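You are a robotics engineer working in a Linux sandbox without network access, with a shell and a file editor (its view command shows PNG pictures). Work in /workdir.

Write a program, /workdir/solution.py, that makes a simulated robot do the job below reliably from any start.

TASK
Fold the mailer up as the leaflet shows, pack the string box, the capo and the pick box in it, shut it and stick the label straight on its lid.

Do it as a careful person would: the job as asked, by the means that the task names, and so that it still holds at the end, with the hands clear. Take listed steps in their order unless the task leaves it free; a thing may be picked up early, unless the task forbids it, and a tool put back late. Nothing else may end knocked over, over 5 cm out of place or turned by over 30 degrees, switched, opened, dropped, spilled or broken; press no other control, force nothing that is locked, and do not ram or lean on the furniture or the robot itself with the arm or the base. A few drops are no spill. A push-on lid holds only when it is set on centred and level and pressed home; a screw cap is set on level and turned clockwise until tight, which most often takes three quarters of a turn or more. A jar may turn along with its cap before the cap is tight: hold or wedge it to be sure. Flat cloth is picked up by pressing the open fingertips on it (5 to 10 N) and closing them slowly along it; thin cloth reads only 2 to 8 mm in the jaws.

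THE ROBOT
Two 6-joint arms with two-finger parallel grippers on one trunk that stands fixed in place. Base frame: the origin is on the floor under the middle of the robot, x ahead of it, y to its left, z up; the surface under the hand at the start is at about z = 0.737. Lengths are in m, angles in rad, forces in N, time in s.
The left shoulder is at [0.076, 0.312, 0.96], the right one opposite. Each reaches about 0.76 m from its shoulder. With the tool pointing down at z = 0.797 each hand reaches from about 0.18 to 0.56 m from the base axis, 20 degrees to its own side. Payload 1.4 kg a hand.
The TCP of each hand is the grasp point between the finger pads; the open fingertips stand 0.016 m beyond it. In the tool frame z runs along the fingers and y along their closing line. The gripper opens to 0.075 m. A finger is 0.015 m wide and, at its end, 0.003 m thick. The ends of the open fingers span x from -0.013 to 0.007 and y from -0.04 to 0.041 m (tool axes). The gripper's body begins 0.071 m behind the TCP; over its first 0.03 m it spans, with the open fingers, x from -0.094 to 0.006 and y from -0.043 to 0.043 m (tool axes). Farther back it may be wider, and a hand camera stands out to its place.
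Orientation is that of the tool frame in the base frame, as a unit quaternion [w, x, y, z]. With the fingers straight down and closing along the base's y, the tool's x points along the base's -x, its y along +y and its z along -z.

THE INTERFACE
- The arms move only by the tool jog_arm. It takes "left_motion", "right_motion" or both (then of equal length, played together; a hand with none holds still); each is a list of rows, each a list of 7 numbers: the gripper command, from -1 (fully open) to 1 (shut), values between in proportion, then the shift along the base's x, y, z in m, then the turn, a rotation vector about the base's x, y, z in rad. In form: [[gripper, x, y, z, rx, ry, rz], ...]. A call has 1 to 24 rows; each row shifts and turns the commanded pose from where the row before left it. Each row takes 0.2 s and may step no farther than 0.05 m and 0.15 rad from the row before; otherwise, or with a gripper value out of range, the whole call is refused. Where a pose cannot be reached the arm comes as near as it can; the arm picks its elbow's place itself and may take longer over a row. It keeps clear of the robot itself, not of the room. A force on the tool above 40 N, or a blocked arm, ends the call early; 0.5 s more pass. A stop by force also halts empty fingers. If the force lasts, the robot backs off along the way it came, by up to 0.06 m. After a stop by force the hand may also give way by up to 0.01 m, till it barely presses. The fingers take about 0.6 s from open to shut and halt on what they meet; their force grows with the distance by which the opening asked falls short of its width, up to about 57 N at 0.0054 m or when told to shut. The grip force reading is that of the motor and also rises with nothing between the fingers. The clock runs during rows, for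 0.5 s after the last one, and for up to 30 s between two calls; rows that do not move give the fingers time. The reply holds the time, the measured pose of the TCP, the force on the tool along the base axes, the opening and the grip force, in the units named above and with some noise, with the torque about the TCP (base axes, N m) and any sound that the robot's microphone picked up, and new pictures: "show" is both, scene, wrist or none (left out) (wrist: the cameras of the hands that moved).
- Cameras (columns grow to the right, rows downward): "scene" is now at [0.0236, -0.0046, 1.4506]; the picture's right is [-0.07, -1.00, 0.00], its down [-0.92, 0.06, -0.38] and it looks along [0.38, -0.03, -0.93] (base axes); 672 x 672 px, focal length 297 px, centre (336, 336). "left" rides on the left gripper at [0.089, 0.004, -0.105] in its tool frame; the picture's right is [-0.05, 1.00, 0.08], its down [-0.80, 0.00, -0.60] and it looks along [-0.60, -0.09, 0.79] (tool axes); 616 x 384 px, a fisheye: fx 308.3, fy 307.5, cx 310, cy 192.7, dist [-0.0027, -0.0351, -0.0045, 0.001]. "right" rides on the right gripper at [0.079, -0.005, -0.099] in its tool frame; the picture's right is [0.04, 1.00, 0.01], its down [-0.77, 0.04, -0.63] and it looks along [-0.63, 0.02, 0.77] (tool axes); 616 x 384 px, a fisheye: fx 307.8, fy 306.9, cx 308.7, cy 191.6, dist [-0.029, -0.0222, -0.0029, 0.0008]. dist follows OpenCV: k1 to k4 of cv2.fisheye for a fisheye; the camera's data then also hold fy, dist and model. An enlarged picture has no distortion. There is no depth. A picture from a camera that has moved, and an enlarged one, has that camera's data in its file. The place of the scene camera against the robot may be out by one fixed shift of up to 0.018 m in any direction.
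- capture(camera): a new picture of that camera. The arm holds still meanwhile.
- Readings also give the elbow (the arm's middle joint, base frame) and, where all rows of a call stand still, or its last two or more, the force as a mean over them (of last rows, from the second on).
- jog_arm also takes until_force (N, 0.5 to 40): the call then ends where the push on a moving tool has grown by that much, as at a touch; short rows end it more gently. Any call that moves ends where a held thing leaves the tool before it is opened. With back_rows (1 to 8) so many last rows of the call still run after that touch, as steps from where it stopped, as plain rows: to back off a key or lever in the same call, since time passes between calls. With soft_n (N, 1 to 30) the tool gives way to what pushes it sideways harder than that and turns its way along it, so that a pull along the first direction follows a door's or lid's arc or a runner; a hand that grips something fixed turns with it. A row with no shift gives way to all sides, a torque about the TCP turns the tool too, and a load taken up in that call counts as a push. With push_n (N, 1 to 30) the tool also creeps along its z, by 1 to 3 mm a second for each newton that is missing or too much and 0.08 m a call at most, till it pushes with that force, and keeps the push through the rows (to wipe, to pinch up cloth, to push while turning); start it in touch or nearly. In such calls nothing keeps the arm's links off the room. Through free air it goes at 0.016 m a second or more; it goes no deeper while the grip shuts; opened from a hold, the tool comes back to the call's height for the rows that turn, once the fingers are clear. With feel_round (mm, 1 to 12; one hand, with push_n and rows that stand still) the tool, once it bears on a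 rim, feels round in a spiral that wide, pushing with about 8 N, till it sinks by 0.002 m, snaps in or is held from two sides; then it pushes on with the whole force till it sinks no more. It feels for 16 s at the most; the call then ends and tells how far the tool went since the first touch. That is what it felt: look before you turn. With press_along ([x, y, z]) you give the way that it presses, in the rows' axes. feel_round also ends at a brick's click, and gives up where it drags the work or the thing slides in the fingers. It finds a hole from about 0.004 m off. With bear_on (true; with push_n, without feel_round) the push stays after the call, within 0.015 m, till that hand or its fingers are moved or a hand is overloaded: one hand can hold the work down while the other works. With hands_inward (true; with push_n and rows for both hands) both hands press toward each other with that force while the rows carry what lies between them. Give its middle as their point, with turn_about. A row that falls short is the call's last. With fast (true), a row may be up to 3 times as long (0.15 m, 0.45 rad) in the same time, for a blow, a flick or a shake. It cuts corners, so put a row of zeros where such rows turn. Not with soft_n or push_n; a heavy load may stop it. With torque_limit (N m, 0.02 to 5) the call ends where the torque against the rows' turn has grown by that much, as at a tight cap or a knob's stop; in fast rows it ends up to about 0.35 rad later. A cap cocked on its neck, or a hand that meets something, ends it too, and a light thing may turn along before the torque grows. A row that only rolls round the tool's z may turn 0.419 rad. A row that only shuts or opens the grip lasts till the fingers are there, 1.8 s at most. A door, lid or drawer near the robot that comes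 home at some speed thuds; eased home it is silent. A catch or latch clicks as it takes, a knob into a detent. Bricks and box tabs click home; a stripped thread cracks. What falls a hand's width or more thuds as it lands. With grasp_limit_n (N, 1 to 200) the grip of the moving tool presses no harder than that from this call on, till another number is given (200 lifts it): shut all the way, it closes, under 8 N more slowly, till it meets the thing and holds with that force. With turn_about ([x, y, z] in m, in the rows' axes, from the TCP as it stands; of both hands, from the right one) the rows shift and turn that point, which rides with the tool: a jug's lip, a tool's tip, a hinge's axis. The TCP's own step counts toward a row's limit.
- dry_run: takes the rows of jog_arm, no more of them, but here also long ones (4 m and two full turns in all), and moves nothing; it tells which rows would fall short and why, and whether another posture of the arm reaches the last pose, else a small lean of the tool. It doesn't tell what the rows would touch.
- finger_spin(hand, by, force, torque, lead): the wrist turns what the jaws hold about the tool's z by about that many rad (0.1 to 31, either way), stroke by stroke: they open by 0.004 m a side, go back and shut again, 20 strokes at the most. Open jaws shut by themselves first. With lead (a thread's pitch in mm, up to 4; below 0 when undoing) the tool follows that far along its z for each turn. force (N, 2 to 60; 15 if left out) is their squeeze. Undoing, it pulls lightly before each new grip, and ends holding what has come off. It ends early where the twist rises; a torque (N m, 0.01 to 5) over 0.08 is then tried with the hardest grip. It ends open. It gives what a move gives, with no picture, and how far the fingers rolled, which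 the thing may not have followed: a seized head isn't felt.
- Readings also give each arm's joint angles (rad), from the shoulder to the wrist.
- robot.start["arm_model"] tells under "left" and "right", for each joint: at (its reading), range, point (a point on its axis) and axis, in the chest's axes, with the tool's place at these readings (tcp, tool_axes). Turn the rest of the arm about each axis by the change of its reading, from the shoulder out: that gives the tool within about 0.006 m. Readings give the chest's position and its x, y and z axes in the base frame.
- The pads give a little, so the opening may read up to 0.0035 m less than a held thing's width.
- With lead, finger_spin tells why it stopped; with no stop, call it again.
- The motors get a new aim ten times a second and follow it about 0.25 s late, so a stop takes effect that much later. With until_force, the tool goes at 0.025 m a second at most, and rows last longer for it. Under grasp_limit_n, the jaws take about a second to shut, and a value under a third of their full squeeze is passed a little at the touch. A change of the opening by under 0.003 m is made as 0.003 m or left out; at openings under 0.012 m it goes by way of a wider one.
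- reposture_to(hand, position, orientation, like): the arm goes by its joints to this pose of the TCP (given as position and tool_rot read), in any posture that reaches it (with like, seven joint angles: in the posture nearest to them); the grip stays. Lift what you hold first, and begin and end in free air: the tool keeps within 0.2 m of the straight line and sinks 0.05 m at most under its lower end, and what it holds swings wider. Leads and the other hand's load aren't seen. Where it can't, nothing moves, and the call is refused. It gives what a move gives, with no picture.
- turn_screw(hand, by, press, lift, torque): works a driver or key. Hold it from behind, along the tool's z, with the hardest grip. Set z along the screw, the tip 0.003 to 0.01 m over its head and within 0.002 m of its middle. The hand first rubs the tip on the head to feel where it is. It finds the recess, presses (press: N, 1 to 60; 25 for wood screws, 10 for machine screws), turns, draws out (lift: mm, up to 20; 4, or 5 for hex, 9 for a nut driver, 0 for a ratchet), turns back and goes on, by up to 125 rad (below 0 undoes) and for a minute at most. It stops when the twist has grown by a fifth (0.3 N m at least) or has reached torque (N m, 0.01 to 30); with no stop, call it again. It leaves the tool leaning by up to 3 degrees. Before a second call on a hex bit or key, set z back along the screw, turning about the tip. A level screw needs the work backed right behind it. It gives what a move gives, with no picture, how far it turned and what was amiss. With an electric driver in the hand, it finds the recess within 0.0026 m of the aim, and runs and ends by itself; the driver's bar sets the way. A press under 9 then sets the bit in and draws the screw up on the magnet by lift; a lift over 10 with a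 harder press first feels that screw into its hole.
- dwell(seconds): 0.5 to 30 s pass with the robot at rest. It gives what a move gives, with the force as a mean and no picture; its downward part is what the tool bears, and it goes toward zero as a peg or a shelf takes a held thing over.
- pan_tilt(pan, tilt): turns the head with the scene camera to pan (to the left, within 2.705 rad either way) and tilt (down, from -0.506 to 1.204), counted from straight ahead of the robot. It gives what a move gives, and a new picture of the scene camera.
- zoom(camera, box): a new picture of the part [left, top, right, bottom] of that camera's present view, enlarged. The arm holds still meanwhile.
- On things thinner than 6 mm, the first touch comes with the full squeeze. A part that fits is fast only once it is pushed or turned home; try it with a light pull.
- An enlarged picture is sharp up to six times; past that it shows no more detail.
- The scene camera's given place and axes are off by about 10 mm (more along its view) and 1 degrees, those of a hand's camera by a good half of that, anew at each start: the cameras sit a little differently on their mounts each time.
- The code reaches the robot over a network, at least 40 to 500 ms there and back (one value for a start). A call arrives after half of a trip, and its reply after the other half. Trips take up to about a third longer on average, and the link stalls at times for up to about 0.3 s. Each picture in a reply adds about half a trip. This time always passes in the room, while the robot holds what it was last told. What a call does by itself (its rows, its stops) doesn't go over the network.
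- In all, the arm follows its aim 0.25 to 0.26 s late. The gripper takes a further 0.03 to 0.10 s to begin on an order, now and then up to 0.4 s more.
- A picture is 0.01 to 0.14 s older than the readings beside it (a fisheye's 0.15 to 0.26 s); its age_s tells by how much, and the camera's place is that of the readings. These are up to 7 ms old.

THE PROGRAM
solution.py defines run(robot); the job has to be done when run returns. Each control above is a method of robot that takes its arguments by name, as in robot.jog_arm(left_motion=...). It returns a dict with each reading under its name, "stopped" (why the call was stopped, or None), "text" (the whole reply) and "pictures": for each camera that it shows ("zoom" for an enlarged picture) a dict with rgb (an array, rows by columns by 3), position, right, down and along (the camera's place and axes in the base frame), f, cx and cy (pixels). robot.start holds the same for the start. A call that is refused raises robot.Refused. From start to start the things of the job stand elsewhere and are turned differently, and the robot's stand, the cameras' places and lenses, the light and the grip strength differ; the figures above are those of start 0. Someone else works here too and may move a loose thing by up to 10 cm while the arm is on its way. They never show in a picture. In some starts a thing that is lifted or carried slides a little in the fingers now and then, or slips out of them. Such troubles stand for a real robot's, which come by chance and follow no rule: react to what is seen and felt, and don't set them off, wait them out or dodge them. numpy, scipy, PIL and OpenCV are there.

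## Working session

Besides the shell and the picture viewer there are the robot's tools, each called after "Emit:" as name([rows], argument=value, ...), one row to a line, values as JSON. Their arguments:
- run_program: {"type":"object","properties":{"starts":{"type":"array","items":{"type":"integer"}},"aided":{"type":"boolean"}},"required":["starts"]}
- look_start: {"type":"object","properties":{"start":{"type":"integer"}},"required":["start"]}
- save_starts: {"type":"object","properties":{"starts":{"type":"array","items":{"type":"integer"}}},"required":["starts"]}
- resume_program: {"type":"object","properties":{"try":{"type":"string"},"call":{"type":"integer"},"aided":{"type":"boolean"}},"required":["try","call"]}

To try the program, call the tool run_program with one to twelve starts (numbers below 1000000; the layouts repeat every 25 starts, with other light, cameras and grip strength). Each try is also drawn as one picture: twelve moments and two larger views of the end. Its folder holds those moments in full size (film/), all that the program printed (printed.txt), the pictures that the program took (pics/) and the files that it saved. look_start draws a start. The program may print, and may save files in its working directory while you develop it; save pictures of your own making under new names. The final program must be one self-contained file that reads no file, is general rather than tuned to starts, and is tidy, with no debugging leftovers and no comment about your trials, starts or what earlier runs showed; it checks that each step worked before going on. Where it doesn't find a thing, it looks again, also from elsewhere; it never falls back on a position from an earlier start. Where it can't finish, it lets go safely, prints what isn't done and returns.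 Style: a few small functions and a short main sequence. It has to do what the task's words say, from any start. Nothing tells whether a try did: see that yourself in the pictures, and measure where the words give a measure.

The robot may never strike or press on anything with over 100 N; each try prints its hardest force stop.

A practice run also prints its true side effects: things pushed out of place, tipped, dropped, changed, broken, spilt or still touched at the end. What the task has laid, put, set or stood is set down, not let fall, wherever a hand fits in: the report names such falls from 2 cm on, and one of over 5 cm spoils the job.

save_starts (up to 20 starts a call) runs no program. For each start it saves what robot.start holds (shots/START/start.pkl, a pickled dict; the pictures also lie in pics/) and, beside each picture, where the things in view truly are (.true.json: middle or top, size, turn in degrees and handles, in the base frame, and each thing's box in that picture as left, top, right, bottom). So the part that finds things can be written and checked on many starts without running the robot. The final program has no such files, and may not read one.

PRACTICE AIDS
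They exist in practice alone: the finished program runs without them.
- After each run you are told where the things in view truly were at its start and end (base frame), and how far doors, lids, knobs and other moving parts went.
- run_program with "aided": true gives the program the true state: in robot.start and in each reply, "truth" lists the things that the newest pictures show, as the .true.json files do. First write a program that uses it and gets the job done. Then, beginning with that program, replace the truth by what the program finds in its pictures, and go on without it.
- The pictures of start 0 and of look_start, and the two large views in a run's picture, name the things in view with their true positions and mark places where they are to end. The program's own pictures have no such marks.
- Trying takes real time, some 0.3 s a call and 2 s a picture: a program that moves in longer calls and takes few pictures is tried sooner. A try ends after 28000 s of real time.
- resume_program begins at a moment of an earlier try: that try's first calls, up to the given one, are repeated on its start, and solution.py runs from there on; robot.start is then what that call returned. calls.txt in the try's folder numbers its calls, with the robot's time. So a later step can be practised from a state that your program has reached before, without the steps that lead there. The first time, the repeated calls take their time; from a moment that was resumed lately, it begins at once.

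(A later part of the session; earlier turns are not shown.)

```bash
cd /workdir && cat src/i_sides.py src/h_walls.py
```

```text
# ---------------------------------------------------------------- ears and side walls

def ear_options(rig, hand, wall, peak):
    """Ways to push an ear of a standing wall round with the shut fingertips, low down so that the wall is not bent back."""
    name, leans = wall[0] + "ear" + END[hand], side_leans(rig, hand, range(8, 65, 8), range(-60, 121, 20))
    ear, upward, card = crease(rig, name, 72 * FORE[wall]), crease(rig, wall, 0).along(rig.world.angle(wall)), rig.world.card([name], **{wall: 92})
    stages, angles = [], np.linspace(rig.world.angle(name) - 16, peak, 14)
    for k, angle in enumerate(angles):
        overhang = (ear.along(angle + 90) @ leans @ FINGER_EDGES[FINGER_EDGES[:, 2] > -0.045].T).max(1)
        dislikes = 2 * (1 + leans[:, 2, 2]) + short(-overhang, -0.006, 0.003 if angle > 140 else 0.007)
        poses = [sweeping(ear, 43, angle, R, 35, upward).moved(UP * 0.006 * max(np.sin(rad(angle)), 0)) for R in leans]
        stages.append([(dislike, [pose.back(0.06), pose.back(0.03)] * (k == 0) + [pose]) for dislike, pose in zip(dislikes, poses)])
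    for chain in best_chains(leans, [rig.rate(hand, stage, card)[0] for stage in stages]):
        dislikes, pushes = zip(*[stage[k] for stage, k in zip(stages, chain)])
        push, flush = sum(pushes, []), 2 + (angles < 16).sum()
        yield sum(dislikes) / 4, Way(straighten=push[:flush], push=push[flush:],
                                     leave=[pose.moved(UP * 0.005) for pose in push[-2:-5:-1]] + [push[-4].back(0.06)])


def hold_for_side(rig, hand, force):
    """The plan by which the other hand holds the mailer while this one works at its side."""
    other = OTHER[hand]
    if rig.world.angle("outer" + END[other]) > 80:
        return wall_grip_options(rig, other, 22), rig.world.card(side_parts(other))
    return pin_options(rig, [(abs(u - 40) / 30, SIDE[other] * u, -4) for u in (25, 40, 58)], force), rig.world.card(lid=rig.world.angle("lid") + 8)


def fold_ear(rig, hand, wall):
    world, ear = rig.world, wall[0] + "ear" + END[hand]

    def step(tries):
        way = set_to(rig, FOR_SIDES, hand, lambda: ((ear_options(rig, hand, wall, 170 + 4 * tries), world.card([ear])), hold_for_side(rig, hand, 16)))
        rig.move({hand: way.straighten}, step=0.015, wait=9)
        rig.move({hand: way.push}, step=0.012, wait=10 + 10 * tries)
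        rig.move({hand: way.leave}, step=0.02)
        world.expect(**{ear: 90})

    def is_in(tries):
        look(rig, {ear: range(-30, 121, 3)})
        return world.angle(ear) > 82 - 3 * tries
    persist(rig, f"folding the {hand} {wall} ear in", step, is_in)


def side_lift_options(rig, hand):
    """Ways to prise a side flap up, bend its inner wall over, take that by the faces and lift the outer wall with it."""
    s, outer = SIDE[hand], crease(rig, "outer" + END[hand], -8)
    lying = rig.world.angle("top" + END[hand]) < 20
    for slant, lean, camera in product((-8, 0, 8), (0, 12, 24, 32), (s, -s)):
        def held(angle, direction, radius=25, gap=0.0, force=0.0):
            return Pose(outer.next(55, angle).at(radius, direction), outer.tool(direction, s * lean, camera), gap, force * outer.along(angle + 90))

        def behind(direction, radius=59.6, overlap=16, angle=0, gap=0.0, force=0.0):
            return outer.next(55, angle).pushing(radius, direction, outer.tool(72, s * lean, camera), gap, overlap, force)
        up = prise_way(outer, 114.6, 20, slant, camera, 11)[:6] + [
            prise_way(outer.next(55, 7), 59.6, a, np.interp(a, (20, 80), (slant, s * lean)), camera, grip)[-1]
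            for a, grip in ((10, 9), (30, 7), (48, 5.5), (65, 4.5), (80, 3.5), (93, 2.5))]
        yield (slant / 5) ** 2 + lean / 20, Way(
            prise=up * lying, catch=[held(0, 80, 30, 0.05), held(0, 80, 30)] * lying,
            under=[held(0, 80, 30, 0.06)] * lying + [held(0, 80, 80, 0.06), behind(55, 82, 0), behind(30, 82, 0), behind(9, 69, 0), behind(26, overlap=15)],
            bend=[behind(a, angle=lift, force=1.8) for a, lift in ((45, 7), (75, 7), (100, 6), (120, 4), (140, 1), (155, 0), (168, 0))],
            over=[behind(a) for a in (150, 120, 90, 60)] + [held(0, 80, 80), held(0, 88, 75, 0.06), held(0, 88, gap=0.06)], pinch=[held(0, 88)],
            lift=[held(20, 94, force=4.5), held(42, 98, force=4.5), held(62, 102, force=4)],
            leave=[held(34, 100), held(30, 100, gap=0.04), held(30, 92, 75, OPEN)])


def lift_side(rig, hand):
    world, flap = rig.world, side_parts(hand)[:3]
    way = set_to(rig, FOR_SIDES, hand, lambda: ((side_lift_options(rig, hand), world.card(flap)), hold_for_side(rig, hand, 18)))
    if way.prise:
        prise(rig, hand, way.prise)
        pinch(rig, hand, way.catch)
    rig.push(hand, way.under, step=0.02)
    rig.push(hand, way.bend, step=0.012, wait=18)
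    rig.push(hand, way.over, step=0.02)
    pinch(rig, hand, way.pinch)
    rig.push(hand, way.lift, step=0.01, wait=16)
    rig.push(hand, way.leave, step=0.012)
    world.expect(**dict(zip(flap, (28, 66, 0))))


def side_roll_options(rig, hand):
    """Ways to stand a side wall up with one finger, tip its inner wall over with the other and squeeze it home."""
    s, start = SIDE[hand], rig.world.angle("outer" + END[hand])
    for place, lean, camera in product((-6, -16), (12, 20, 28), (s, -s)):
        outer = crease(rig, "outer" + END[hand], place)

        def fork(angle, tool, gap=OPEN, overlap=12, force=3.5, length=56):
            return outer.pushing(length, angle, outer.tool(tool, s * lean, camera), max(gap, 0.0094), overlap, force).moved(gap=gap)
        yield (lean / 25) ** 2 - (place + 6) / 20, Way(
            near=[fork(start, 85, OPEN, -30, 0, 75), fork(start - 6, 65, OPEN, -15, 0, 66), fork(start - 10, 55, OPEN, 8, 0)],
            stand=[fork(35, 52), fork(55, 46), fork(72, 40), fork(85, 36)],
            roll=[fork(*pose, 2.5) for pose in ((84, 36, 0.04, 12), (84, 55, 0.04, 13), (84, 72, 0.04, 16), (85, 84, 0.044, 22),
                                                (86, 90, 0.044, 32), (87, 90, 0.04, 42))],
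            home=[fork(88, 90, 0, 42, 1), fork(90, 93, 0, 50, 0)],
            leave=[fork(90, 90, gap, overlap, 0).moved(outer.flat * out) for gap, overlap, out in (
                (0.03, 48, 0.008), (0.04, 20, 0.015), (0.07, -20, 0.035), (0.07, -70, 0.035))])


def roll_in(rig, hand, way):
    """Tip the inner wall over into the mailer. If it comes to lie on the ears, let these spring back and do it again."""
    for _ in range(4):
        rig.move({hand: way}, step=0.008, wait=2)
        if rig.miss(hand)[2] > -0.028:
            return
        rig.move({hand: way[::-1]}, step=0.012)
    raise Trouble("the inner wall does not go in over the ears")


def press_home(rig, hand, squeeze, deep):
    """Work the inner wall in over the ears, then stroke it down till its tabs click into the floor."""
    hold = rig.goal[OTHER[hand]]
    for _ in range(8):
        rig.trim[hand] = np.clip(rig.trim[hand] + rig.miss(hand), -0.012, 0) * UP
        rig.move({hand: [rig.goal[hand]], OTHER[hand]: [hold.moved(force=0.8 * hold.force * UP)]}, wait=1)
        with suppress(Trouble):
            rig.move({hand: [squeeze]}, step=0.008, wait=4, grasp_limit_n=200)
        gap = rig.gap(hand)
        if gap < 0.012:
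            rig.trim[hand] *= 0
            rig.move({hand: [squeeze, deep.moved(force=-18 * UP)]}, step=0.012, wait=4, grasp_limit_n=22)
            rig.move({hand: [deep]}, step=0.015)
            if rig.heard("click"):
                return
        rig.move({hand: [squeeze.moved(gap=min(gap + 0.016, OPEN))]}, step=0.008, wait=1, grasp_limit_n=200)


def roll_side(rig, hand):
    """Roll a side wall up, unless it stands already, and lock it."""
    world, flap = rig.world, side_parts(hand)
    way = set_to(rig, FOR_SIDES, hand, lambda: ((side_roll_options(rig, hand), world.card(flap)), hold_for_side(rig, hand, 18)))
    rig.sounds = ""
    if world.angle(flap[0]) > 80:
        rig.move({hand: way.leave[2:0:-1] + [way.home[0].moved(gap=0.04)]}, step=0.015)
    else:
        rig.move({hand: way.near}, step=0.02)
        rig.track(hand, way.stand)
        rig.trim[hand] *= 0
        roll_in(rig, hand, way.roll)
    world.expect(**dict(zip(flap, (90, 84, 96))))
    press_home(rig, hand, *way.home)
    rig.trim[hand] *= 0
    rig.move({hand: way.leave[:1]}, wait=3, grasp_limit_n=200)
    rig.move({hand: way.leave}, step=0.02)


def fold_side(rig, hand):
    world = rig.world
    outer, top, inner = side_parts(hand)[:3]

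    def step(_):
        bent = world.angle(outer) > 80 or world.angle(outer) > 15 and world.angle(top) + world.angle(inner) > 45
        (roll_side if bent else lift_side)(rig, hand)

    def is_locked(_):
        look(rig, {outer: range(0, 96, 5), top: range(0, 91, 6), inner: (0, 96)})
        return world.angle(outer) > 80 and rig.heard("click")
    persist(rig, f"folding the {hand} side wall", step, is_locked, 9)
    world.fix(front=89, back=89, **{outer: 90, top: 84, inner: 96, "fear" + END[hand]: 90, "bear" + END[hand]: 90})
# ---------------------------------------------------------------- front and back walls

FORE = {"front": -1, "back": 1}
FINGER_EDGES = np.concatenate([np.linspace(b[k], b[k + 4], 12) for b in hand_blocks(0)[:2] for k in range(12)])


def prise_way(hinge, radius, angle, lean, camera, grip):
    """One finger's pad presses on a flat panel's cut edge and takes it up by friction."""
    R = hinge.tool(84, lean, camera)
    finger = R[:, 1] * np.sign(R[:, 1] @ hinge.flat) * 0.025 - UP * 0.006 * abs(np.sin(rad(lean)))

    def pose(r, a, height, inward=0.0, lift=0.0):
        return Pose(hinge.at(radius + r, a) + UP * (height - CARD / 2) / 1000 - finger, R, 0.05,
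                    lift * hinge.along(a + 90) - inward * hinge.along(a))
    return [pose(7, 0, 22), pose(4, 0, 4), pose(4, 0, -4), pose(4, 0, -2, 0, -3.5), pose(-1, 0, -2, grip, -3.5), pose(-1, 0, 7, grip, 1)] + [
        pose(-1, angle * s, 0, grip, 1) for s in (0.3, 0.5, 0.75, 1)]


def prise(rig, hand, way):
    """Take a flat panel up by its edge; a finger that slips over the edge shoots inward and tries again."""
    inward, grip = unit(way[4].force * LEVEL), np.linalg.norm(way[4].force * LEVEL)
    for _ in range(4):
        rig.move({hand: way[:2]}, step=0.012)
        rig.settle(hand, within=0.0012)
        rig.push(hand, way[2:4], step=0.004)
        rig.push(hand, way[4:5], step=0.004, wait=2)
        rig.push(hand, way[5:6], step=0.004)
        if -rig.miss(hand) @ inward < 0.004 + 0.0006 * grip:
            rig.push(hand, way[6:], step=0.01, wait=7)
            rig.trim[hand] *= 0
            return
        rig.push(hand, [way[0].moved(inward * 0.02)], step=0.012)
    raise Trouble("a flap does not come up from the table")


def pinch(rig, hand, way, step=0.012):
    rig.move({hand: way}, step=step, wait=4, grasp_limit_n=200)
    if rig.gap(hand) < 0.001:
        raise Trouble("the fingers close on nothing")


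def bear_down(rig, hand):
    """Press on till a hand is as low as it is meant to be, and give the crease time to set."""
    for _ in range(4):
        rig.trim[hand] += 1.5 * np.clip(rig.miss(hand), -0.005, 0) * UP
        rig.move({hand: [rig.goal[hand]]})
    rig.call("dwell", seconds=3)
    rig.trim[hand] *= 0


def sweeping(hinge, radius, angle, R, depth, out, force=0.0):
    """The pose in which shut fingers push a panel round its crease, reaching behind it by depth past the edge that faces out."""
    hull = FINGER_EDGES @ R.T * 1000
    behind = hull[hull @ out < depth] @ hinge.along(angle + 90)
    return Pose(hinge.at(radius, angle, -behind.max()), R, 0.0, force * hinge.along(angle + 90))


def side_leans(rig, hand, tilts, ways):
    """Tool axes for a hand that leans toward its own side of the mailer, or by these ways round from there toward the front."""
    s = SIDE[hand]
    return A([leaning(rig.way(s * np.cos(way), -np.sin(way)), tilt, -s * roll) for tilt, way, roll in product(tilts, rad(ways), range(-80, 121, 20))])


def best_chains(leans, stages):
    """The cheapest ways to lean through the stages of a push, given each lean's cost at each, with little turning in between."""
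    turning = 8 * (3 - np.einsum("aij,bij->ab", leans, leans))
    total, chains = np.zeros(len(leans)), np.zeros((len(leans), 0), int)
    for costs in stages:
        chains = np.c_[chains[(total + turning).argmin(1)], :len(leans)]
        total = (total + turning).min(1) + np.minimum(costs, 1000)
    return chains[total.argsort()[:25]]


def tip_options(rig, wall):
    """Ways to prise a left ear up, take it by its faces, tip its wall up with it and press it flat again."""
    name, f = wall[0] + "earL", FORE[wall]
    hinge, edge, ear = crease(rig, wall, 0), crease(rig, name, 82 * f), crease(rig, name, 87 * f)
    for slant, lean, camera, lift in product((-8, 0, 8), (-24, -12, 0, 12, 24), (1, -1), (44, 54)):
        R, up = ear.tool(56, lean, camera), prise_way(edge, 57.2, 56, slant, camera, 3.5)
        under = [ear.pushing(r, 0, R, 0.07).moved(UP * h) for r, h in ((70, 0.03), (63, 0.004), (45, 0.004))]
        grip = Pose(ear.at(25, 56), R)
        top = hinge.turned(grip, lift)
        down = [Pose(rig.at(-u, f * v, w), up[0].R) for u, v, w in ((128, 58, 70), (132, 64, 30), (138, 69, 4))]
        lying = rig.world.angle(name) < 12
        yield (slant / 5) ** 2 + abs(lean) / 20 + (54 - lift) / 5, Way(
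            prise=up * lying, off=[up[-1].eased(rig.way(-1, 0, 1) * 0.015)] * lying + under[:1], pinch=under[1:] + [grip],
            lift=[hinge.turned(grip, lift / 2), top], leave=[top.back(0.045, gap=0.04), down[0]], flatten=down[1:] + [down[2].moved(force=-2 * UP)])


def tip_wall(rig, wall):
    world, ear = rig.world, wall[0] + "earL"
    spots = [(abs(u - 10) / 30 + (50 - v) / 20, u, FORE[wall] * v) for u in (-10, 20, 50, 80) for v in (30, 48)]
    way = set_to(rig, FOR_WALLS, LEFT, lambda: ((tip_options(rig, wall), world.card([ear, wall, "outerL"])),
                                                (pin_options(rig, spots, 12), world.card(**{wall: 54}))))
    if way.prise:
        prise(rig, LEFT, way.prise)
    rig.push(LEFT, way.off, step=0.015)
    pinch(rig, LEFT, way.pinch, 0.01)
    rig.move({LEFT: way.lift}, step=0.008, turn=0.08, wait=14)
    rig.move({LEFT: [way.lift[-1].moved(gap=0.04)]}, wait=1)
    rig.move({LEFT: way.leave}, step=0.025)
    rig.move({LEFT: way.flatten}, step=0.012, wait=5)
    rig.move({LEFT: way.flatten[::-1]}, step=0.015)
    world.expect(**{wall: 18, ear: 9})


def front_options(rig):
    """Ways to push the front wall up and over with one open finger."""
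    angles = np.linspace(rig.world.angle("front"), 156, 11)
    for u, lean, camera, first in product((26, 45), (-30, -15, 0, 15, 30), (1, -1), (62, 72)):
        wall = crease(rig, "front", -u)
        push = [wall.pushing(55, a, wall.tool(np.interp(a, (20, 110), (first, 90)), lean, camera), 0.035, 12, 4.5 * (a > angles[0])) for a in angles]
        near = [push[0].moved(rig.way(0, -1) * 0.012 + UP * h) for h in (0.045, 0)]
        yield (lean / 25) ** 2 + (first - 62 + u - 26) / 10, Way(near=near, push=push)


def fold_front(rig):
    world = rig.world
    spots = [(abs(u - 10) / 30 + abs(v - 10) / 20, u, v) for u in (-10, 15, 40) for v in (10, 25)]
    way = set_to(rig, FOR_WALLS, LEFT, lambda: ((front_options(rig), world.card(["front", "fearL", "fearR"])),
                                                (pin_options(rig, spots, 18), world.card(front=145))))
    rig.move({LEFT: way.near}, step=0.015)
    rig.track(LEFT, way.push)
    bear_down(rig, LEFT)
    upright = min(way.push, key=lambda pose: abs(rig.local(pose.p)[1] + 48))
    back = [pose.eased() for pose in way.push[::-1] if rig.local(pose.p)[1] >= rig.local(upright.p)[1]]
    rig.push(LEFT, back + [upright.eased(UP * 0.04)], step=0.015)
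    world.expect(front=85)


def lid_raise_options(rig):
    """Ways to take the lid, and the back wall with it, up by a finger behind its wing."""
    start, table = rig.world.angle("back"), rig.at(0, 0, 3)[2]
    for near, far, tilt, first in product((-0.6, -0.35, -0.1), (-0.1, 0.1), (60, 70), (54, 64)):
        push = []
        for angle in (start - 3, *np.linspace(start + 10, 106, 6)):
            toward, lean, u, radius, force = (np.interp(angle, (start, 45, 70, 100), values) for values in (
                (near, near / 2, far, far), (first, 80, 75, tilt), (113, 110, 103, 96), (130, 130, 125, 120), (0, 2, 2, 2)))
            pose = sweeping(crease(rig, "back", -u), radius, angle, tilted(rig, (-1, toward), lean, (0, -1)), 133 - u, rig.way(-1, 0), force)
            push.append(pose.moved(UP * max(0, table - pose.p[2])))
        yield (64 - first) / 5 - 2 * near - 4 * far, Way(
            near=[push[0].moved(rig.way(-1, 0, 0.8) * 0.06), push[0].moved(rig.way(-1, 0, 0.2) * 0.03), push[0]], push=push[1:],
            leave=[push[-2].eased(), push[-4].eased(), push[-4].eased(rig.way(-1, 0) * 0.055)])


def raise_lid(rig):
    world = rig.world
    spots = [((u / 35) ** 2 + abs(v - 10) / 20, u, v) for u in (20, 55, 85, 130) for v in (10, -15)]
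    way = set_to(rig, FOR_WALLS, LEFT, lambda: ((lid_raise_options(rig), world.card(["back", "lid", "tuck", "wingL", "bearL"])),
                                                (pin_options(rig, spots, 20), world.card(back=106))))
    rig.move({LEFT: way.near}, step=0.015)
    rig.move({LEFT: way.push}, step=0.015, wait=18)
    rig.move({LEFT: way.leave}, step=0.025)
    world.expect(back=55)


def lid_over_options(rig):
    """Ways to lay the standing lid over the floor, by a finger that slides from behind its tuck flap down to the wall, and to let it up again."""
    start, out, leans = rig.world.angle("back"), rig.way(-1, 0), side_leans(rig, LEFT, range(10, 81, 10), range(-45, 46, 15))
    stages = [(start - 5, 190, 56), ((start + 80) / 2, 190, 56), (90, 185, 56), (103, 170, 56), (113, 145, 56), (121, 115, 54), (127, 85, 50),
              (132, 60, 45), (141, 58, 45), (150, 58, 45), (160, 58, 45), (125, 62, 50), (112, 105, 56), (98, 150, 56), (78, 185, 56)]
    poses = [[sweeping(wall, radius, angle, R, 27, out, 1.5 * angle / radius * (k > 0)) for R in leans]
             for k, (angle, radius, u) in enumerate(stages) for wall in [crease(rig, "back", -u)]]
    costs = A([rig.rate(LEFT, [(0, [pose]) for pose in stage], rig.world.card(stages=1, back=angle, lid=3))[0] for stage, (angle, _, _) in zip(poses, stages)])
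    for chain in best_chains(leans, costs):
        way = [stage[k] for stage, k in zip(poses, chain)]
        yield costs[range(len(chain)), chain].mean(), Way(
            near=[way[0].moved(out * 0.05), way[0]], push=way[1:3], press=way[3:11],
            leave=[pose.eased() for pose in way[9:7:-1] + way[11:]] + [way[-1].eased(out * 0.05)])


def lay_lid_over(rig):
    world = rig.world
    spots = [(abs(u - 186) / 15 + abs(v) / 20, u, v) for u in (175, 186, 200) for v in (0, -25)]
    way = set_to(rig, FOR_WALLS, LEFT, lambda: ((lid_over_options(rig), world.card(["back", "lid", "tuck", "wingL", "wingR", "bearL", "bearR"])),
                                                (pin_options(rig, spots, 24), world.card(back=156))))
    rig.move({LEFT: way.near}, step=0.015)
    rig.move({LEFT: way.push}, step=0.02)
    rig.track(LEFT, way.press)
    bear_down(rig, LEFT)
    rig.push(LEFT, way.leave, step=0.02)
    world.expect(back=88)


def raise_wall(rig, wall, least):
    """Card springs back, so a wall is folded nearly flat over the floor to stay upright."""
    def step(_):
        if rig.world.angle(wall) < 10:
            tip_wall(rig, wall)
        elif wall == "front":
            fold_front(rig)
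        elif rig.world.angle(wall) < 40:
            raise_lid(rig)
        else:
            lay_lid_over(rig)

    def stands(tries):
        look(rig, {wall: np.arange(0, 106, 1.5)}, {wall[0] + "earL": range(0, 50, 4)})
        return rig.world.angle(wall) > least - 1.5 * tries
    if rig.world.angle(wall) < least:
        persist(rig, f"raising the {wall} wall", step, stands, 8)
```

```bash
cd /workdir && cat src/d_world.py src/f_find.py
```

```text
# ---------------------------------------------------------------- what the pictures tell

def hand_blocks(gap):
    """Corners of the convex blocks that make up a hand, from the point between the fingertips (m)."""
    def block(*slices):
        return A([(x, y, z) for z, xs, ys in slices for x in xs for y in ys]) / 1000
    g = gap * 500
    return [block((0, (-6, 7), (s * g, s * (g + 2.5))), (-20, (-21, 7), (s * g, s * (g + 6))),
                  (-72, (-80, 7), (s * g, s * (g + 26))), (-87, (-90, 7), (s * g, s * (g + 26)))) for s in (1, -1)] + [
        block((-85, (-93, 9), (-max(45, g + 28), max(45, g + 28))), (-112, (-93, 9), (-45, 45))),
        block((-112, (-75, -9), (-33, 33)), (-215, (-75, -9), (-33, 33))),
        block((-140, (-12, -10), (-7, 7)), (-152, (-12, -10), (-7, 7)), (-120, (85, 87), (-7, 7)), (-135, (95, 97), (-7, 7))),
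        block((-108, (70, 112), (-22, 22)), (-152, (70, 112), (-22, 22)))]


HAND_CORNERS, CORNER_SPREAD = (np.concatenate(hand_blocks(gap))[np.r_[8:16, 24:64]] for gap in (0, 0.075))
CORNER_SPREAD = (CORNER_SPREAD - HAND_CORNERS) / 0.075
WIDE = 16, 10, 6, 4, 2.5, 2         # how far an edge is sought in each round of a fit, in pixels


class Outline(NamedTuple):
    """Edge samples in a picture: number, pixel, outward normal, offset from the card's middle plane, and whether a cut face shows."""
    k: np.ndarray
    uv: np.ndarray
    n: np.ndarray
    lift: np.ndarray
    cut: np.ndarray


class World:
    """A running estimate, with its covariance, of the arms' and cameras' errors and of the mailer's state."""

    OFFSET = {"left": slice(0, 6), "right": slice(6, 12)}           # joint offsets
    PLAY = {"left": slice(12, 18), "right": slice(18, 24)}          # the joints' play in the newest picture
    MOUNT = {"left": slice(24, 30), "right": slice(30, 36), "scene": slice(36, 42)}
    BOX = slice(42, 48)                                             # x, y, z, two tilts, yaw
    PLACE = [42, 43, 47]                                            # x, y, yaw
    STAND = {"left": slice(48, 54), "right": slice(54, 60)}         # shift and turn of a whole arm
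    FOLDS = slice(60, 60 + len(CREASES))
    SLIDES = np.eye(FOLDS.stop)[PLACE] * [[0.001], [0.001], [0.005]]        # the mailer's least moves on the table
    HOME = {"left": A([0.4, 0.28, 0.8]), "right": A([0.4, -0.28, 0.8])}     # where the readings are truest

    def __init__(self, arms):
        self.arms, self.locked = arms, {}       # the angles of the creases that are known to stay as they are
        self.packed = False
        joints, mount, stand = rad([0.5, 0.5, 0.5, 2, 2, 2.2]), [0.004, 0.004, 0.008] + [0.007] * 3, [0.0025] * 3 + [0.005, 0.005, 0]
        spread = np.r_[joints, joints, np.zeros(12), mount, mount, 0.012, 0.012, 0.018, [0.015] * 3, np.zeros(6), stand, stand, np.zeros(len(CREASES))]
        self.x, ties = np.zeros(len(spread)), np.eye(len(spread))
        for hand, arm in arms.items():
            q = arm.inverse(self.HOME[hand], DOWN)
            p, _, points, axes = arm.forward(q)
            lever = np.cross(axes, points - p).T
            ties[self.STAND[hand], self.OFFSET[hand]][:3] = lever
            self.x[self.STAND[hand]] = [*(lever @ arm.sag(q)), -0.0035 * SIDE[hand], -0.011, 0]
        self.P = ties * (spread ** 2 + 1e-12) @ ties.T

    def reset(self, index, value, spread):
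        self.x[index] = value
        self.P[index, :] = self.P[:, index] = 0
        k = np.arange(len(self.x))[index]
        self.P[k, k] = np.square(spread) + 1e-12

    def loosen(self, shift=0.004, turn=2.0):
        """Allow for the mailer having slid on the table."""
        self.P[self.PLACE, self.PLACE] += A([shift, shift, rad(turn)]) ** 2

    def expect(self, **degrees):
        self.x = self.x + self.bending(**{name: angle - self.angle(name) for name, angle in degrees.items()})

    def fix(self, **degrees):
        self.expect(**degrees)
        self.locked.update(degrees)

    def angle(self, name):
        return float(np.degrees(self.x[self.FOLDS][CREASES.index(name)]))

    def box(self, x=None):
        b = (self.x if x is None else x)[self.BOX]
        return rot([0, 0, b[5]]) @ rot([b[3], b[4], 0]), b[:3].copy()

    def place(self):
        return self.x[self.PLACE]

    def panels(self, x=None):
        return fold((self.x if x is None else x)[self.FOLDS], *self.box(x))

    def card(self, without=(), stages=6, **degrees):
        """Points all over the mailer with these crease angles, and at some stages on the way there."""
        now = self.x[self.FOLDS]
        later = [rad(degrees[name]) if name in degrees else angle for name, angle in zip(CREASES, now)]
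        return np.concatenate([PANEL_POINTS[name] @ R.T + t for angles in np.linspace(later, now, stages if degrees else 1)
                               for name, (R, t) in fold(angles, *self.box()).items() if name not in without])

    def true_pose(self, hand, q, p, R, x=None, bend=None):
        """Where something that rides on a hand truly is, given where the readings put it."""
        x = self.x if x is None else x
        arm = self.arms[hand]
        p0, R0 = arm.forward(q)[:2]
        p1, R1 = arm.forward(q + x[self.OFFSET[hand]] + x[self.PLAY[hand]] + (arm.sag(q) if bend is None else bend))[:2]
        home, shift, turn = self.HOME[hand], x[self.STAND[hand]][:3], rot(x[self.STAND[hand]][3:])
        return home + shift + turn @ (p1 + R1 @ R0.T @ (p - p0) - home), turn @ R1 @ R0.T @ R

    def joints_for(self, hand, p, R, force):
        """The joint commands that bring the fingertips to true poses and make them press, but for the arm's weight."""
        home, shift, turn = self.HOME[hand], self.x[self.STAND[hand]][:3], rot(self.x[self.STAND[hand]][3:])
        q = self.arms[hand].inverse(home + (p - home - shift) @ turn, turn.T @ R)
        return q + self.arms[hand].give(q, force) - self.x[self.OFFSET[hand]]

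    def aim(self, view, x=None):
        """Put a picture's camera where it truly was."""
        x = self.x if x is None else x
        p, R = view.told
        if view.name in HANDS:
            p, R = self.true_pose(view.name, view.q[view.name], p, R, x, view.bend)
        mount = x[self.MOUNT[view.name]]
        view.p, view.R = p + R @ mount[:3], R @ rot(mount[3:])
        return view

    def update(self, measure, active, weigh):
        """One step of an iterated Kalman filter; self.prior holds the belief before the measurement."""
        x0, P0 = self.prior
        miss = measure(self.x)
        J = np.zeros((len(miss), len(x0)))
        for k in active:
            J[:, k] = (measure(self.x + 1e-5 * (np.arange(len(x0)) == k)) - miss) / 1e-5
        step = np.zeros(len(x0))
        for _ in range(5):
            Jw = J.T * weigh(miss + J @ step)
            P = np.linalg.solve(np.eye(len(x0)) + P0 @ Jw @ J, P0)
            step = x0 - self.x - P @ Jw @ (miss + J @ (x0 - self.x))
        self.x, self.P = self.x + step, (P + P.T) / 2
        return miss + J @ step

    def free(self, *slices):
        """The numbers in these parts of the state that are not known exactly."""
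        k = np.concatenate([np.arange(len(self.x))[s] for s in slices])
        return k[np.diag(self.prior[1])[k] > 1e-10]

    def edges(self, x=None):
        """Points, directions and outward normals of the edge samples, and their panels' normals."""
        moves = list(self.panels(x).values())
        R, t = A([m[0] for m in moves])[EDGE_PANEL], A([m[1] for m in moves])[EDGE_PANEL]
        way = np.einsum("nij,nj->ni", R, EDGE_WAY)
        return np.einsum("nij,nj->ni", R, EDGE_POINT) + t, way, np.cross(way, R[:, :, 2]), R[:, :, 2]

    def card_along(self, origin, X):
        """For the rays from origin through X: how far along (X is at 1) they first meet a panel."""
        best = np.full(len(X), np.inf)
        for name, (R, t) in self.panels().items():
            o, d = (origin - t) @ R, (X - origin) @ R
            s = (CARD / 2000 - o[2]) / np.where(np.abs(d[:, 2]) < 1e-9, 1e-9, d[:, 2])
            hit, poly = (o[:2] + s[:, None] * d[:, :2]) * 1000, A(PANELS[name][3], float)
            a, b = poly[None], np.roll(poly, -1, 0)[None]
            u, v = hit[:, :1], hit[:, 1:]
            crossed = ((a[..., 1] > v) != (b[..., 1] > v)) & (
                u < a[..., 0] + (v - a[..., 1]) * (b[..., 0] - a[..., 0]) / (b[..., 1] - a[..., 1] + 1e-9))
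            best = np.where((crossed.sum(1) % 2 == 1) & (s > 0) & (s < best), s, best)
        return best

    def hand_mask(self, view):
        """The pixels of a picture that the hands and wrists may cover."""
        mask = np.zeros(view.rgb.shape[:2], np.uint8)
        for hand in HANDS:
            points = self.arms[hand].forward(view.q[hand] + self.x[self.OFFSET[hand]])[2] + self.x[self.STAND[hand]][:3]
            p, R = self.true_pose(hand, view.q[hand], *view.tools[hand])
            blocks = [p + b @ R.T for b in hand_blocks(view.gap[hand])[:3 if hand == view.name else None]]
            if hand != view.name:
                cube = A([(x, y, z) for x in (-1, 1) for y in (-1, 1) for z in (-1, 1)]) * 0.036
                blocks += [np.r_[points[j] + cube, points[j + 1] + cube] for j in (2, 3, 4)]
            for b in blocks:
                if (((b - view.p) @ view.R[:, 2]) > 0.005).all():
                    uv = np.clip(view.project(b), -5000, 5000)
                    cv2.fillConvexPoly(mask, cv2.convexHull(uv.astype(np.int32)), 1)
        return cv2.dilate(mask, np.ones((7, 7), np.uint8))

    def outline_in(self, view):
        """The mailer's edge samples that a picture shows: those against the room and the cut faces that look at the camera."""
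        X, way, out, normal = self.edges()
        uv = self.aim(view).project(X)
        along = unit(view.project(X + way * 1e-3) - uv + 1e-9)
        n = np.c_[along[:, 1], -along[:, 0]]
        n *= np.sign(((view.project(X + out * 1e-3) - uv) * n).sum(1) + 1e-9)[:, None]
        sight, reach = unit(view.p - X), np.linalg.norm(view.p - X, axis=1)
        facing, end_on = (normal * sight).sum(1), (out * sight).sum(1)
        cut = ~EDGE_CREASE & (end_on > 0.55) & (X[:, 2] > self.box()[1][2] + 0.007)
        lift = np.where(end_on > 0, -1 * EDGE_CREASE, 1) * np.sign(facing) * CARD / 2000
        if view.hands is None:
            view.hands = self.hand_mask(view)
        k = np.flatnonzero(view.sees(uv) & (sample(view.hands, uv) == 0) & (cut | (sample(view.contrast, uv) > 0.2)))
        beyond = view.p + view.ray(uv[k] + n[k] * 0.003 * view.f[0] / reach[k, None])
        k = k[cut[k] | (np.abs(facing[k]) > 0.12) & (self.card_along(view.p, beyond) == np.inf)]
        k = k[(1 - self.card_along(view.p, X[k] - out[k] * 1e-3 * ~cut[k, None])) * reach[k] < 0.004]
        return Outline(k, view.project(X[k] + normal[k] * lift[k, None]), n[k], lift[k, None], cut[k])

    def see(self, view, reaches=WIDE[1:], turn=0.0, least=0.55):
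        """Fit the mailer's outline to a picture; tells whether the least share of it was found."""
        own = [self.MOUNT[view.name]]
        if view.name in HANDS:
            self.reset(self.PLAY[view.name], 0, rad([0.15, 0.08, 0.08, 0.2, 0.15, 0.3]))
            own += [self.OFFSET[view.name], self.STAND[view.name], self.PLAY[view.name]]
        self.prior = self.x.copy(), self.P.copy()
        active = self.free(*own, self.BOX, self.FOLDS)
        self.x[own[0]][3:] += turn
        for reach in reaches:
            k, uv, n, lift, cut = self.outline_in(view)
            s = np.arange(-reach, reach + 0.1, 0.25)
            strength = view.edge_strength(uv + n * s[:, None, None], n, cut)
            best = strength.argmax(0)
            found = (strength.max(0) > 0.1) & (best > 0) & (best < len(s) - 1)
            target = uv + n * (s[best] - 0.2 * ~cut)[:, None]

            def measure(x):
                X, _, _, normal = self.edges(x)
                return ((self.aim(view, x).project(X[k] + normal[k] * lift) - target) * n).sum(1)[found]
            miss = self.update(measure, active, lambda r: 0.5 / (1 + (r / (reach / 3)) ** 2) ** 2)
        found[found] = np.abs(miss) < 1.3
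        view.marks, view.share = (uv, found), found.sum() / max(len(k), 40)
        if view.share < least:
            self.x, self.P = self.prior
        self.aim(view)
        return view.share >= least

    def search_turn(self, view):
        """The turn of a camera that best lays the mailer's outline on the picture."""
        (uv, n), brown, options = self.outline_in(view)[1:3], cv2.GaussianBlur(view.cues[0], (0, 0), 2), []
        shifts = np.stack(np.meshgrid(*[np.arange(-42, 43, 3)] * 2), -1).reshape(-1, 1, 2)
        for roll in rad(np.arange(-6, 7, 2)):
            rolled = view.project(view.p + view.ray(uv) @ rot(view.R[:, 2] * roll))
            score = np.clip(sample(brown, rolled + shifts - 4 * n) - sample(brown, rolled + shifts + 4 * n), 0, 0.35).sum(1)
            du, dv = shifts[score.argmax(), 0] / view.f
            options.append((score.max(), dv, -du, -roll))
        return A(max(options)[1:])

    def sketch(self, view):
        """The mailer's faces, its creases or printed contents, and its cut edges as a picture would show them, at half its size."""
        canvas, shapes = np.zeros_like(view.rgb[::2, ::2]), [SIDES[name] @ R.T + t for name, (R, t) in self.panels().items()]
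        eye = self.aim(view).p
        for name, shape in sorted(zip(PANELS, shapes), key=lambda s: (3 * s[1][..., 2] - np.linalg.norm(s[1] - eye, axis=-1)).mean()):
            lines, bent, slots = np.int32(view.project(shape) * 8 - 3.5), SIDE_BENT[name], 4 * len(SLOTS) * (name == "floor")
            cv2.fillPoly(canvas, [lines[slots:, 0].copy()], (255, 0, 0), cv2.LINE_AA, 4)
            if name == "floor" and self.packed:
                cv2.fillPoly(canvas, [np.int32(view.project(CONTENTS @ self.box()[0].T + self.box()[1]) * 8)], (0, 128, 0), cv2.LINE_AA, 4)
            cv2.polylines(canvas, list(lines[bent]), False, (160, 255, 0), 1, cv2.LINE_AA, 4)
            cv2.polylines(canvas, list(lines[~bent]), False, (160, 0, 255), 1, cv2.LINE_AA, 4)
        return canvas

    def scores(self, view, changes):
        """How well the mailer fits a picture after each of these changes to the state."""
        if view.hands is None:
            view.hands = self.hand_mask(self.aim(view))
        clues, start, scores = view.clues * (view.hands[::2, ::2, None] == 0), self.x, []
        for change in changes:
            self.x = start + change
            scores.append(np.vdot(self.sketch(view).astype(np.float32), clues) / 255)
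        self.x = start
        return A(scores)

    def search(self, view, changes, price=0.0):
        """Make the best of these changes; each has its price."""
        self.x = self.x + changes[(self.scores(view, changes) - price).argmax()]

    def likely_slides(self, view, far):
        """A few unlike moves on the table, of up to so many mm, after which the mailer fits a picture well."""
        slides = A(list(product(*[range(-far, far + 1, 20)] * 2, range(-150, 151, 30))))
< truncated lines 265-327 >
...s if (self.card_along(self.aim(v).p, v.p + v.ray(window)) < np.inf).all()]
            found.append(np.median([find_fingertip(v.rgb, uv) for v in clear], axis=0) if clear else [np.nan] * 2)
        found = A(found)
        use = ~np.isnan(found)
        self.prior = self.x.copy(), self.P.copy()
        self.update(lambda x: (predict(x) - found)[use], self.free(self.MOUNT[view.name]), lambda r: 2 / (1 + (r / 8) ** 2))
        return use.all()


def find_fingertip(rgb, uv):
    """The top of the dark finger near uv, seen against card."""
    u, v = np.round(uv).astype(int) - 22
    crop = rgb[v:v + 52, u:u + 44].astype(np.float32)
    red = cv2.resize(cv2.GaussianBlur(crop[..., 0] * 1.5 - crop[..., 2], (0, 0), 0.6), None, fx=4, fy=4, interpolation=cv2.INTER_CUBIC)
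    dark = red < (np.percentile(red[-40:], 10) + np.median(red[:40])) / 2
    _, labels, stats, _ = cv2.connectedComponentsWithStats(dark.astype(np.uint8))
    rows, cols = np.nonzero(labels == 1 + stats[1:, cv2.CC_STAT_AREA].argmax())
    return A([u + (cols[rows < rows.min() + 5].mean() + 0.5) / 4 - 0.5, v + rows.min() / 4 - 0.5])


class View(Camera):
    """A picture together with the robot's readings at that moment."""

    def __init__(self, picture, name, readings, arms):
        super().__init__(picture)
        self.name, self.told, self.hands = name, (self.p, self.R), None
        self.room, self.card = np.zeros(self.rgb.shape, np.float32), BROWN      # the tinges of the room without the mailer, and of card
        self.q = {h: A(readings[h + "_joint angles"])[JOINTS] for h in HANDS}
        self.gap = {h: readings[h + "_finger_gap"] for h in HANDS}
        self.tools = {h: read_pose(readings, h) for h in HANDS}
        self.bend = arms[name].sag(self.q[name]) if name in HANDS else None

    @cached_property
    def cues(self):
        return brownness(self.rgb), whiteness(self.rgb), flutes(self.rgb)

    @cached_property
    def clues(self):
        """How much each pixel, at half the picture's size, speaks for or against a face of card, a crease and a cut edge."""
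        apart, light = self.card - self.room, np.log(cv2.GaussianBlur(self.rgb.astype(np.float32), (0, 0), 0.8) + 20)
        card = np.clip(2.5 * ((tinge(self.rgb) - self.room - 0.47 * apart) * apart).sum(2) / ((apart ** 2).sum(2) + 0.003), -0.5, 0.5)
        fine = cv2.GaussianBlur(np.abs(light - cv2.GaussianBlur(light, (0, 0), 2)).sum(2), (0, 0), 1.8) + 1e-3
        fine = np.log(fine / np.median(fine))
        clues = np.stack([card, np.clip(fine - 0.5, -0.5, 0.7), np.clip(fine - 1.4, -1, 1.6)], -1).astype(np.float32)
        return cv2.resize(clues, None, fx=0.5, fy=0.5, interpolation=cv2.INTER_AREA)

    @cached_property
    def contrast(self):
        """By how much card is browner than the room at each pixel."""
        return cv2.morphologyEx((self.card - self.room) @ BROWN, cv2.MORPH_OPEN, np.ones((41, 41), np.uint8))

    def edge_strength(self, uv, n, cut):
        """How much the picture looks like the card's edge at these pixels: dark flutes for a cut face, else a step from brown or into shadow."""
        browner, lighter = (sample(cue, uv - n) - sample(cue, uv + n) for cue in self.cues[:2])
        return np.where(cut, 2 * sample(self.cues[2], uv), np.maximum(browner, 0.3 * lighter))


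def read_pose(readings, hand):
    R = Rotation.from_quat(np.roll(readings[hand + "_tool_rot"], -1)).as_matrix()
    return A(readings[hand + "_position"]) + R @ TIP, R

# ---------------------------------------------------------------- finding things

TABLE = 0.74        # the table's height, to within 0.015 m
LABEL_HEIGHT = 0.0744
# The things to pack: size, and weights of log red, green and blue whose least sum marks the colour.
ITEMS = {"string box": ((0.086, 0.043, 0.020), [(1, -1, 0), (0.6, 0, -0.6)]),
         "pick box": ((0.055, 0.038, 0.020), [(-1, 1, 0), (0, 1, -1)]),
         "capo": ((0.070, 0.040, 0.022), [(-1, 0, 1), (0, -1, 1)])}
NAME_FIELD = A([0.885, 0.455])      # the share of their length and width that the white field on top takes up


def rectangle(length, width, n=8):
    """Points along a rectangle's sides and their outward normals."""
    s = (np.arange(n) + 0.5) / n - 0.5
    rows = A([(length * (a / 2 + b * t), width * (b / 2 + a * t), 0, a, b, 0) for a, b in ((1, 0), (0, 1), (-1, 0), (0, -1)) for t in s])
    return rows[:, :3], rows[:, 3:]


def search_outline(view, image, outline, near, within, yaws, step=0.005):
    """Score, place and yaw where a level outline, within (x, y) of a point, best matches steps down in an image."""
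    grid = np.stack(np.meshgrid(np.arange(-0.1, 1.2, step), np.arange(-0.9, 1.1, step), near[2:], indexing="ij"), -1)[:, :, 0]
    uv = view.project(grid)
    slope = np.stack(np.gradient(cv2.GaussianBlur(sample(image, uv), (0, 0), 1.2)), -1) * view.sees(uv)[..., None]
    slope = (slope / (np.linalg.norm(slope, axis=-1, keepdims=True) + 0.03)).astype(np.float32)
    allowed = (np.abs(grid - near)[..., :2] < within).all(-1)
    n, found = int(np.linalg.norm(outline[0], axis=1).max() / step) + 1, []
    for yaw in yaws:
        points, normals = (a @ rot(UP * yaw).T[:, :2] for a in outline)
        kernel = np.zeros((2 * n + 1, 2 * n + 1, 2), np.float32)
        np.add.at(kernel, tuple((np.round(points / step).astype(int) + n).T), -normals / len(points))
        score = sum(cv2.filter2D(slope[..., k], -1, kernel[..., k]) for k in (0, 1)) * allowed
        found.append((score.max(), grid.reshape(-1, 3)[score.argmax()], yaw))
    return max(found, key=lambda f: f[0])


def find_rectangles(view, image, size, centre, far):
    """The level rectangles of about this size, around centre and at its height, that are bright in an image; the plainest first."""
    step = max(far / 400, size[1] / 100)
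    grid = centre + np.stack(np.meshgrid(*[np.arange(-far, far, step)] * 2, 0), -1)[:, :, 0]
    uv, found = view.project(grid), []
    plan = np.where(view.sees(uv), sample(image, uv), image.min())
    for level in np.arange(np.percentile(image, 20), plan.max(), 0.03):
        for outline in cv2.findContours((plan > level).astype(np.uint8), cv2.RETR_LIST, cv2.CHAIN_APPROX_SIMPLE)[0]:
            if not 0.7 < -cv2.contourArea(outline, True) * step ** 2 / np.prod(size) < 1.5:
                continue
            corner = outline.min((0, 1)) - 1
            solid = cv2.fillPoly(np.zeros(np.ptp(outline, (0, 1))[::-1] + 3, np.uint8), [outline - corner], 1)
            solid = np.argwhere(cv2.morphologyEx(solid, cv2.MORPH_OPEN, disc(size[1] / 4 / step)).T) + corner
            (x, y), (a, b), yaw = cv2.minAreaRect(solid if len(solid) else corner[None])
            sides = A([max(a, b), min(a, b), 0]) * step
            if np.abs(sides[:2] / size - 1).max() < 0.17 and len(solid) > 0.9 * (a + 0.5) * (b + 0.5):
                found.append(Block(grid[0, 0] + [x * step, y * step, 0], rot(UP * rad((yaw + 90 * (a >= b)) % 180 - 90)), sides / 2))
    groups = {tuple(k for k, b in enumerate(found) if np.linalg.norm(b.middle - a.middle) < size[1] / 2) for a in found}
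    return [found[group[len(group) // 2]] for group in sorted(groups, key=len, reverse=True) if len(group) > 2]


def find_label(view, centre, far):
    return next(iter(find_rectangles(view, whiteness(view.rgb), (0.09, 0.06), centre + UP * LABEL_HEIGHT, far)), None)


def tint(name, view):
    return (np.log(view.rgb + 8.0) @ A(ITEMS[name][1]).T).min(2)


def find_item(name, view, centre, far):
    """Find a box by the white field on its top and the colour of its rim."""
    (*size, height), colour, found = ITEMS[name][0], tint(name, view), [(0, None)]
    fields = find_rectangles(view, whiteness(view.rgb), size * NAME_FIELD, centre + UP * (height + 0.004), far)
    for (middle, axes, half), side in product(fields, (1, -1)):
        half = A([*half[:2] / NAME_FIELD, height / 2])
        middle = middle + axes @ (half * [0, 0.3 * side, -1])
        rim, out = (a @ axes.T for a in rectangle(*2 * half[:2] - 0.004))
        rim += middle - np.outer(np.sign(((view.p - middle - rim) * out).sum(1)), UP * half[2])
        tints = sample(colour, view.project(rim))
        if np.percentile(tints, 75) > 0.2:
            found.append((tints.mean(), Block(middle, axes, half)))
    return max(found, key=lambda f: f[0])[1]


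def locate(rig, name, near):
    """Find a thing with the head's camera: first near a place, then all over the table, with the arms here and there."""
    find, table = find_label if name == "label" else partial(find_item, name), rig.at(0, 0) * UP
    spots = sorted(([0.52, y, 0] for y in (0.65, 0.35, 0.05, -0.25, -0.55)), key=lambda spot: abs(spot[1] - near[1]))
    for swing, count in ((0.9, 2), (-0.4, 5), (0.9, 5), (0.3, 5)):
        rig.park(swing)
        for centre in A([near * LEVEL] + spots[:count]) + table:
            found = find(rig.close_view(centre, 0.25), centre, 0.27)
            if found:
                return found
    raise Trouble(f"the {name} is not to be seen")


def find_border(view, image, length, near, within, yaws):
    """The space beyond the line across the table, near a point, at which an image steps up."""
    line = np.outer(np.linspace(-0.5, 0.5, 41), [0, length, 0])
    _, middle, yaw = search_outline(view, image, (line, 0 * line + [-1, 0, 0]), near, within, yaws)
    return Block(middle + rot(UP * yaw) @ [0.5, 0, 0], rot(UP * yaw), A([0.5, length, 0.3]))


def note_label(rig, label):
    rig.obstacles["label"] = label
    rig.obstacles["feeder"] = Block(label.middle + label.axes @ [0.038, 0, -0.037], label.axes, A([0.06, 0.061, 0.037]))
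    free = max(0.24, (label.middle - TRUNK_CORNER) @ label.axes[:, 1])
    rig.obstacles["room"] = Block(label.middle - label.axes @ [0, free + 0.5, 0], label.axes, A([1, 0.5, 0.23]))


def survey(rig):
    """Find what stands on the table, and its front edge."""
    things, middle = rig.obstacles, rig.at(0, 0)
    note_label(rig, locate(rig, "label", middle + [0.09, -0.31, 0]))
    near = middle + [0.05, 0.33, 0]
    for name in ITEMS:
        things[name] = locate(rig, name, near)
        near = things[name].middle * LEVEL + middle * UP
    view, row = rig.close_view(near, 0.25), things["pick box"].middle - things["string box"].middle
    trays = [tray for tray in find_rectangles(view, brownness(view.rgb), (0.28, 0.17), near + UP * 0.005, 0.25) if tray.distance(near) < 0.02]
    tray = trays[0] if trays else Block(near, frame(UP, x=row), A([0.15, 0.095, 0]))
    things["tray"] = tray._replace(half=tray.half + UP * 0.005)
    view, ahead = rig.close_view(middle + [0.1, 0, 0], 0.5), things["label"].axes[:, 0]
    yaws = np.arcsin(ahead[1]) + rad(np.arange(-6, 7, 1.5))
    rig.table = find_border(view, -brownness(view.rgb), 0.8, middle - [0.17, 0, 0], (0.11, 0.01), yaws)
    things["leaflet"] = find_border(view, whiteness(view.rgb), 0.36, rig.table.middle, (0.04, 0.08), yaws)


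def note_colours(rig):
    """Note how the card looks to the head's camera, and how the room does without the blank."""
    head = rig.head = rig.view("scene")
    blank = cv2.resize(rig.world.sketch(head)[..., 0], head.rgb.shape[1::-1])
    head.card = np.median(tinge(head.rgb)[blank == 255], axis=0)
    head.room = tinge(cv2.inpaint(head.rgb, cv2.dilate(blank, disc(5)), 5, cv2.INPAINT_TELEA))


def find_blank(rig):
    """Lay the cut pattern on the blank in the head's pictures."""
    world, cut = rig.world, ~EDGE_CREASE & ~EDGE_SLIT & (EDGE_PANEL > 0)
    outline = EDGE_POINT[cut], np.cross(EDGE_WAY[cut], UP)
    rig.park(0.3)
    for swing in (0.9, 0.9, 0.3):
        view = rig.turn_head(0, 1.15)
        _, middle, yaw = search_outline(view, brownness(view.rgb), outline, A([0.47, 0, TABLE]), (0.28, 0.45), rad(np.arange(-270, 90, 3)))
        world.reset(world.BOX, [*middle, 0, 0, yaw], [0.03, 0.03, 0.012, 0, 0, 0.06])
        rig.obstacles.setdefault("room", Block(A([0, min(middle[1], 0) - 0.97, TABLE]), np.eye(3), A([1, 0.5, 0.3])))
        rig.park(swing)
        if world.see(rig.close_view(rig.at(0, 60), 0.29), WIDE):
            return
    raise Trouble("the flat mailer is not to be seen")


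def calibrate(rig, hand):
    """Show the blank to a hand's camera from many sides, to learn where that hand truly is."""
    world, arm, poses = rig.world, rig.arms[hand], []
    for (u, v), (tilt, R) in product(((-50, 0), (50, 0), (0, 60), (0, 130)), LEANS):
        sight = R @ [-0.089, 0, 0.121]
        if tilt < 50 and sight[2] < -0.09:
            poses.append(Pose(rig.at(u, v) + sight * 0.09 / sight[2], R, OPEN))
    cost, balls = rig.rate(hand, [(0, [pose]) for pose in poses], world.card())
    poses = [pose for pose, c, room in zip(poses, cost, rig.room(balls) - RADII) if c < 0.5 and room.min() > 0.05]
    joints = A([arm.inverse(pose.p, pose.R) for pose in poses]) * [1.5, 1, 1, 1, 1.5, 0.7]
    visited, views = [np.linalg.norm(joints - joints.mean(0), axis=1).argmin()], []
    while len(views) < 8 and len(visited) < 14:
        with suppress(Trouble):
            rig.travel({hand: poses[visited[-1]], OTHER[hand]: rig.parked(OTHER[hand])})
            view = rig.view(hand)
            if world.see(view, WIDE, world.search_turn(view)):
                views.append(view)
        apart = np.linalg.norm(joints[:, None] - joints[visited], axis=2)
        visited.append((apart.min(1) - 0.25 * apart[:, -1]).argmax())
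    return len(views) > 5 and world.see_fingertips(views)


def get_bearings(rig):
    """Find everything and learn the errors of the arms and cameras, over again if the blank does not stay where it was."""
    for _ in range(3):
        rig.world = World(rig.arms)
        find_blank(rig)
        survey(rig)
        if all(calibrate(rig, hand) for hand in HANDS):
            rig.park()
            if rig.world.see(rig.close_view(rig.at(0, 60), 0.29)):
                rig.world.reset(slice(None), rig.world.x, 0)
                rig.world.fix(lid=0, tuck=0, wingL=0, wingR=0)
                note_colours(rig)
                return survey(rig)
    raise Trouble("the cameras do not agree on where the blank lies")


def look(rig, *searches):
    """Find the mailer again with the head's camera. Each search holds, for some creases, the angles to choose from."""
    world, start = rig.world, rig.world.x.copy()
    for least, far, swing in ((0.53, 120, 1.2), (0.5, 280, 1.2), (0.45, 280, 0.6), (0.33, 0, 0)):
        if world.find(rig.close_view(rig.at(0, 50, 30), 0.275), *searches, least=least):
            return
        world.x = start.copy()
        if far > 200:
            world.locked.pop("lid", None)
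        if far:
            rig.park(swing)
            view = rig.close_view(rig.at(0, 50, 30), 0.25 + far / 1000)
            walls = [{name: range(0, 101, 3)} for name in ("front", "back", "lid") if name not in world.locked and far > 200]
            world.find(view, *walls, *searches, slides=list(world.likely_slides(view, far)))
    raise Trouble("the mailer is not to be made out")
```

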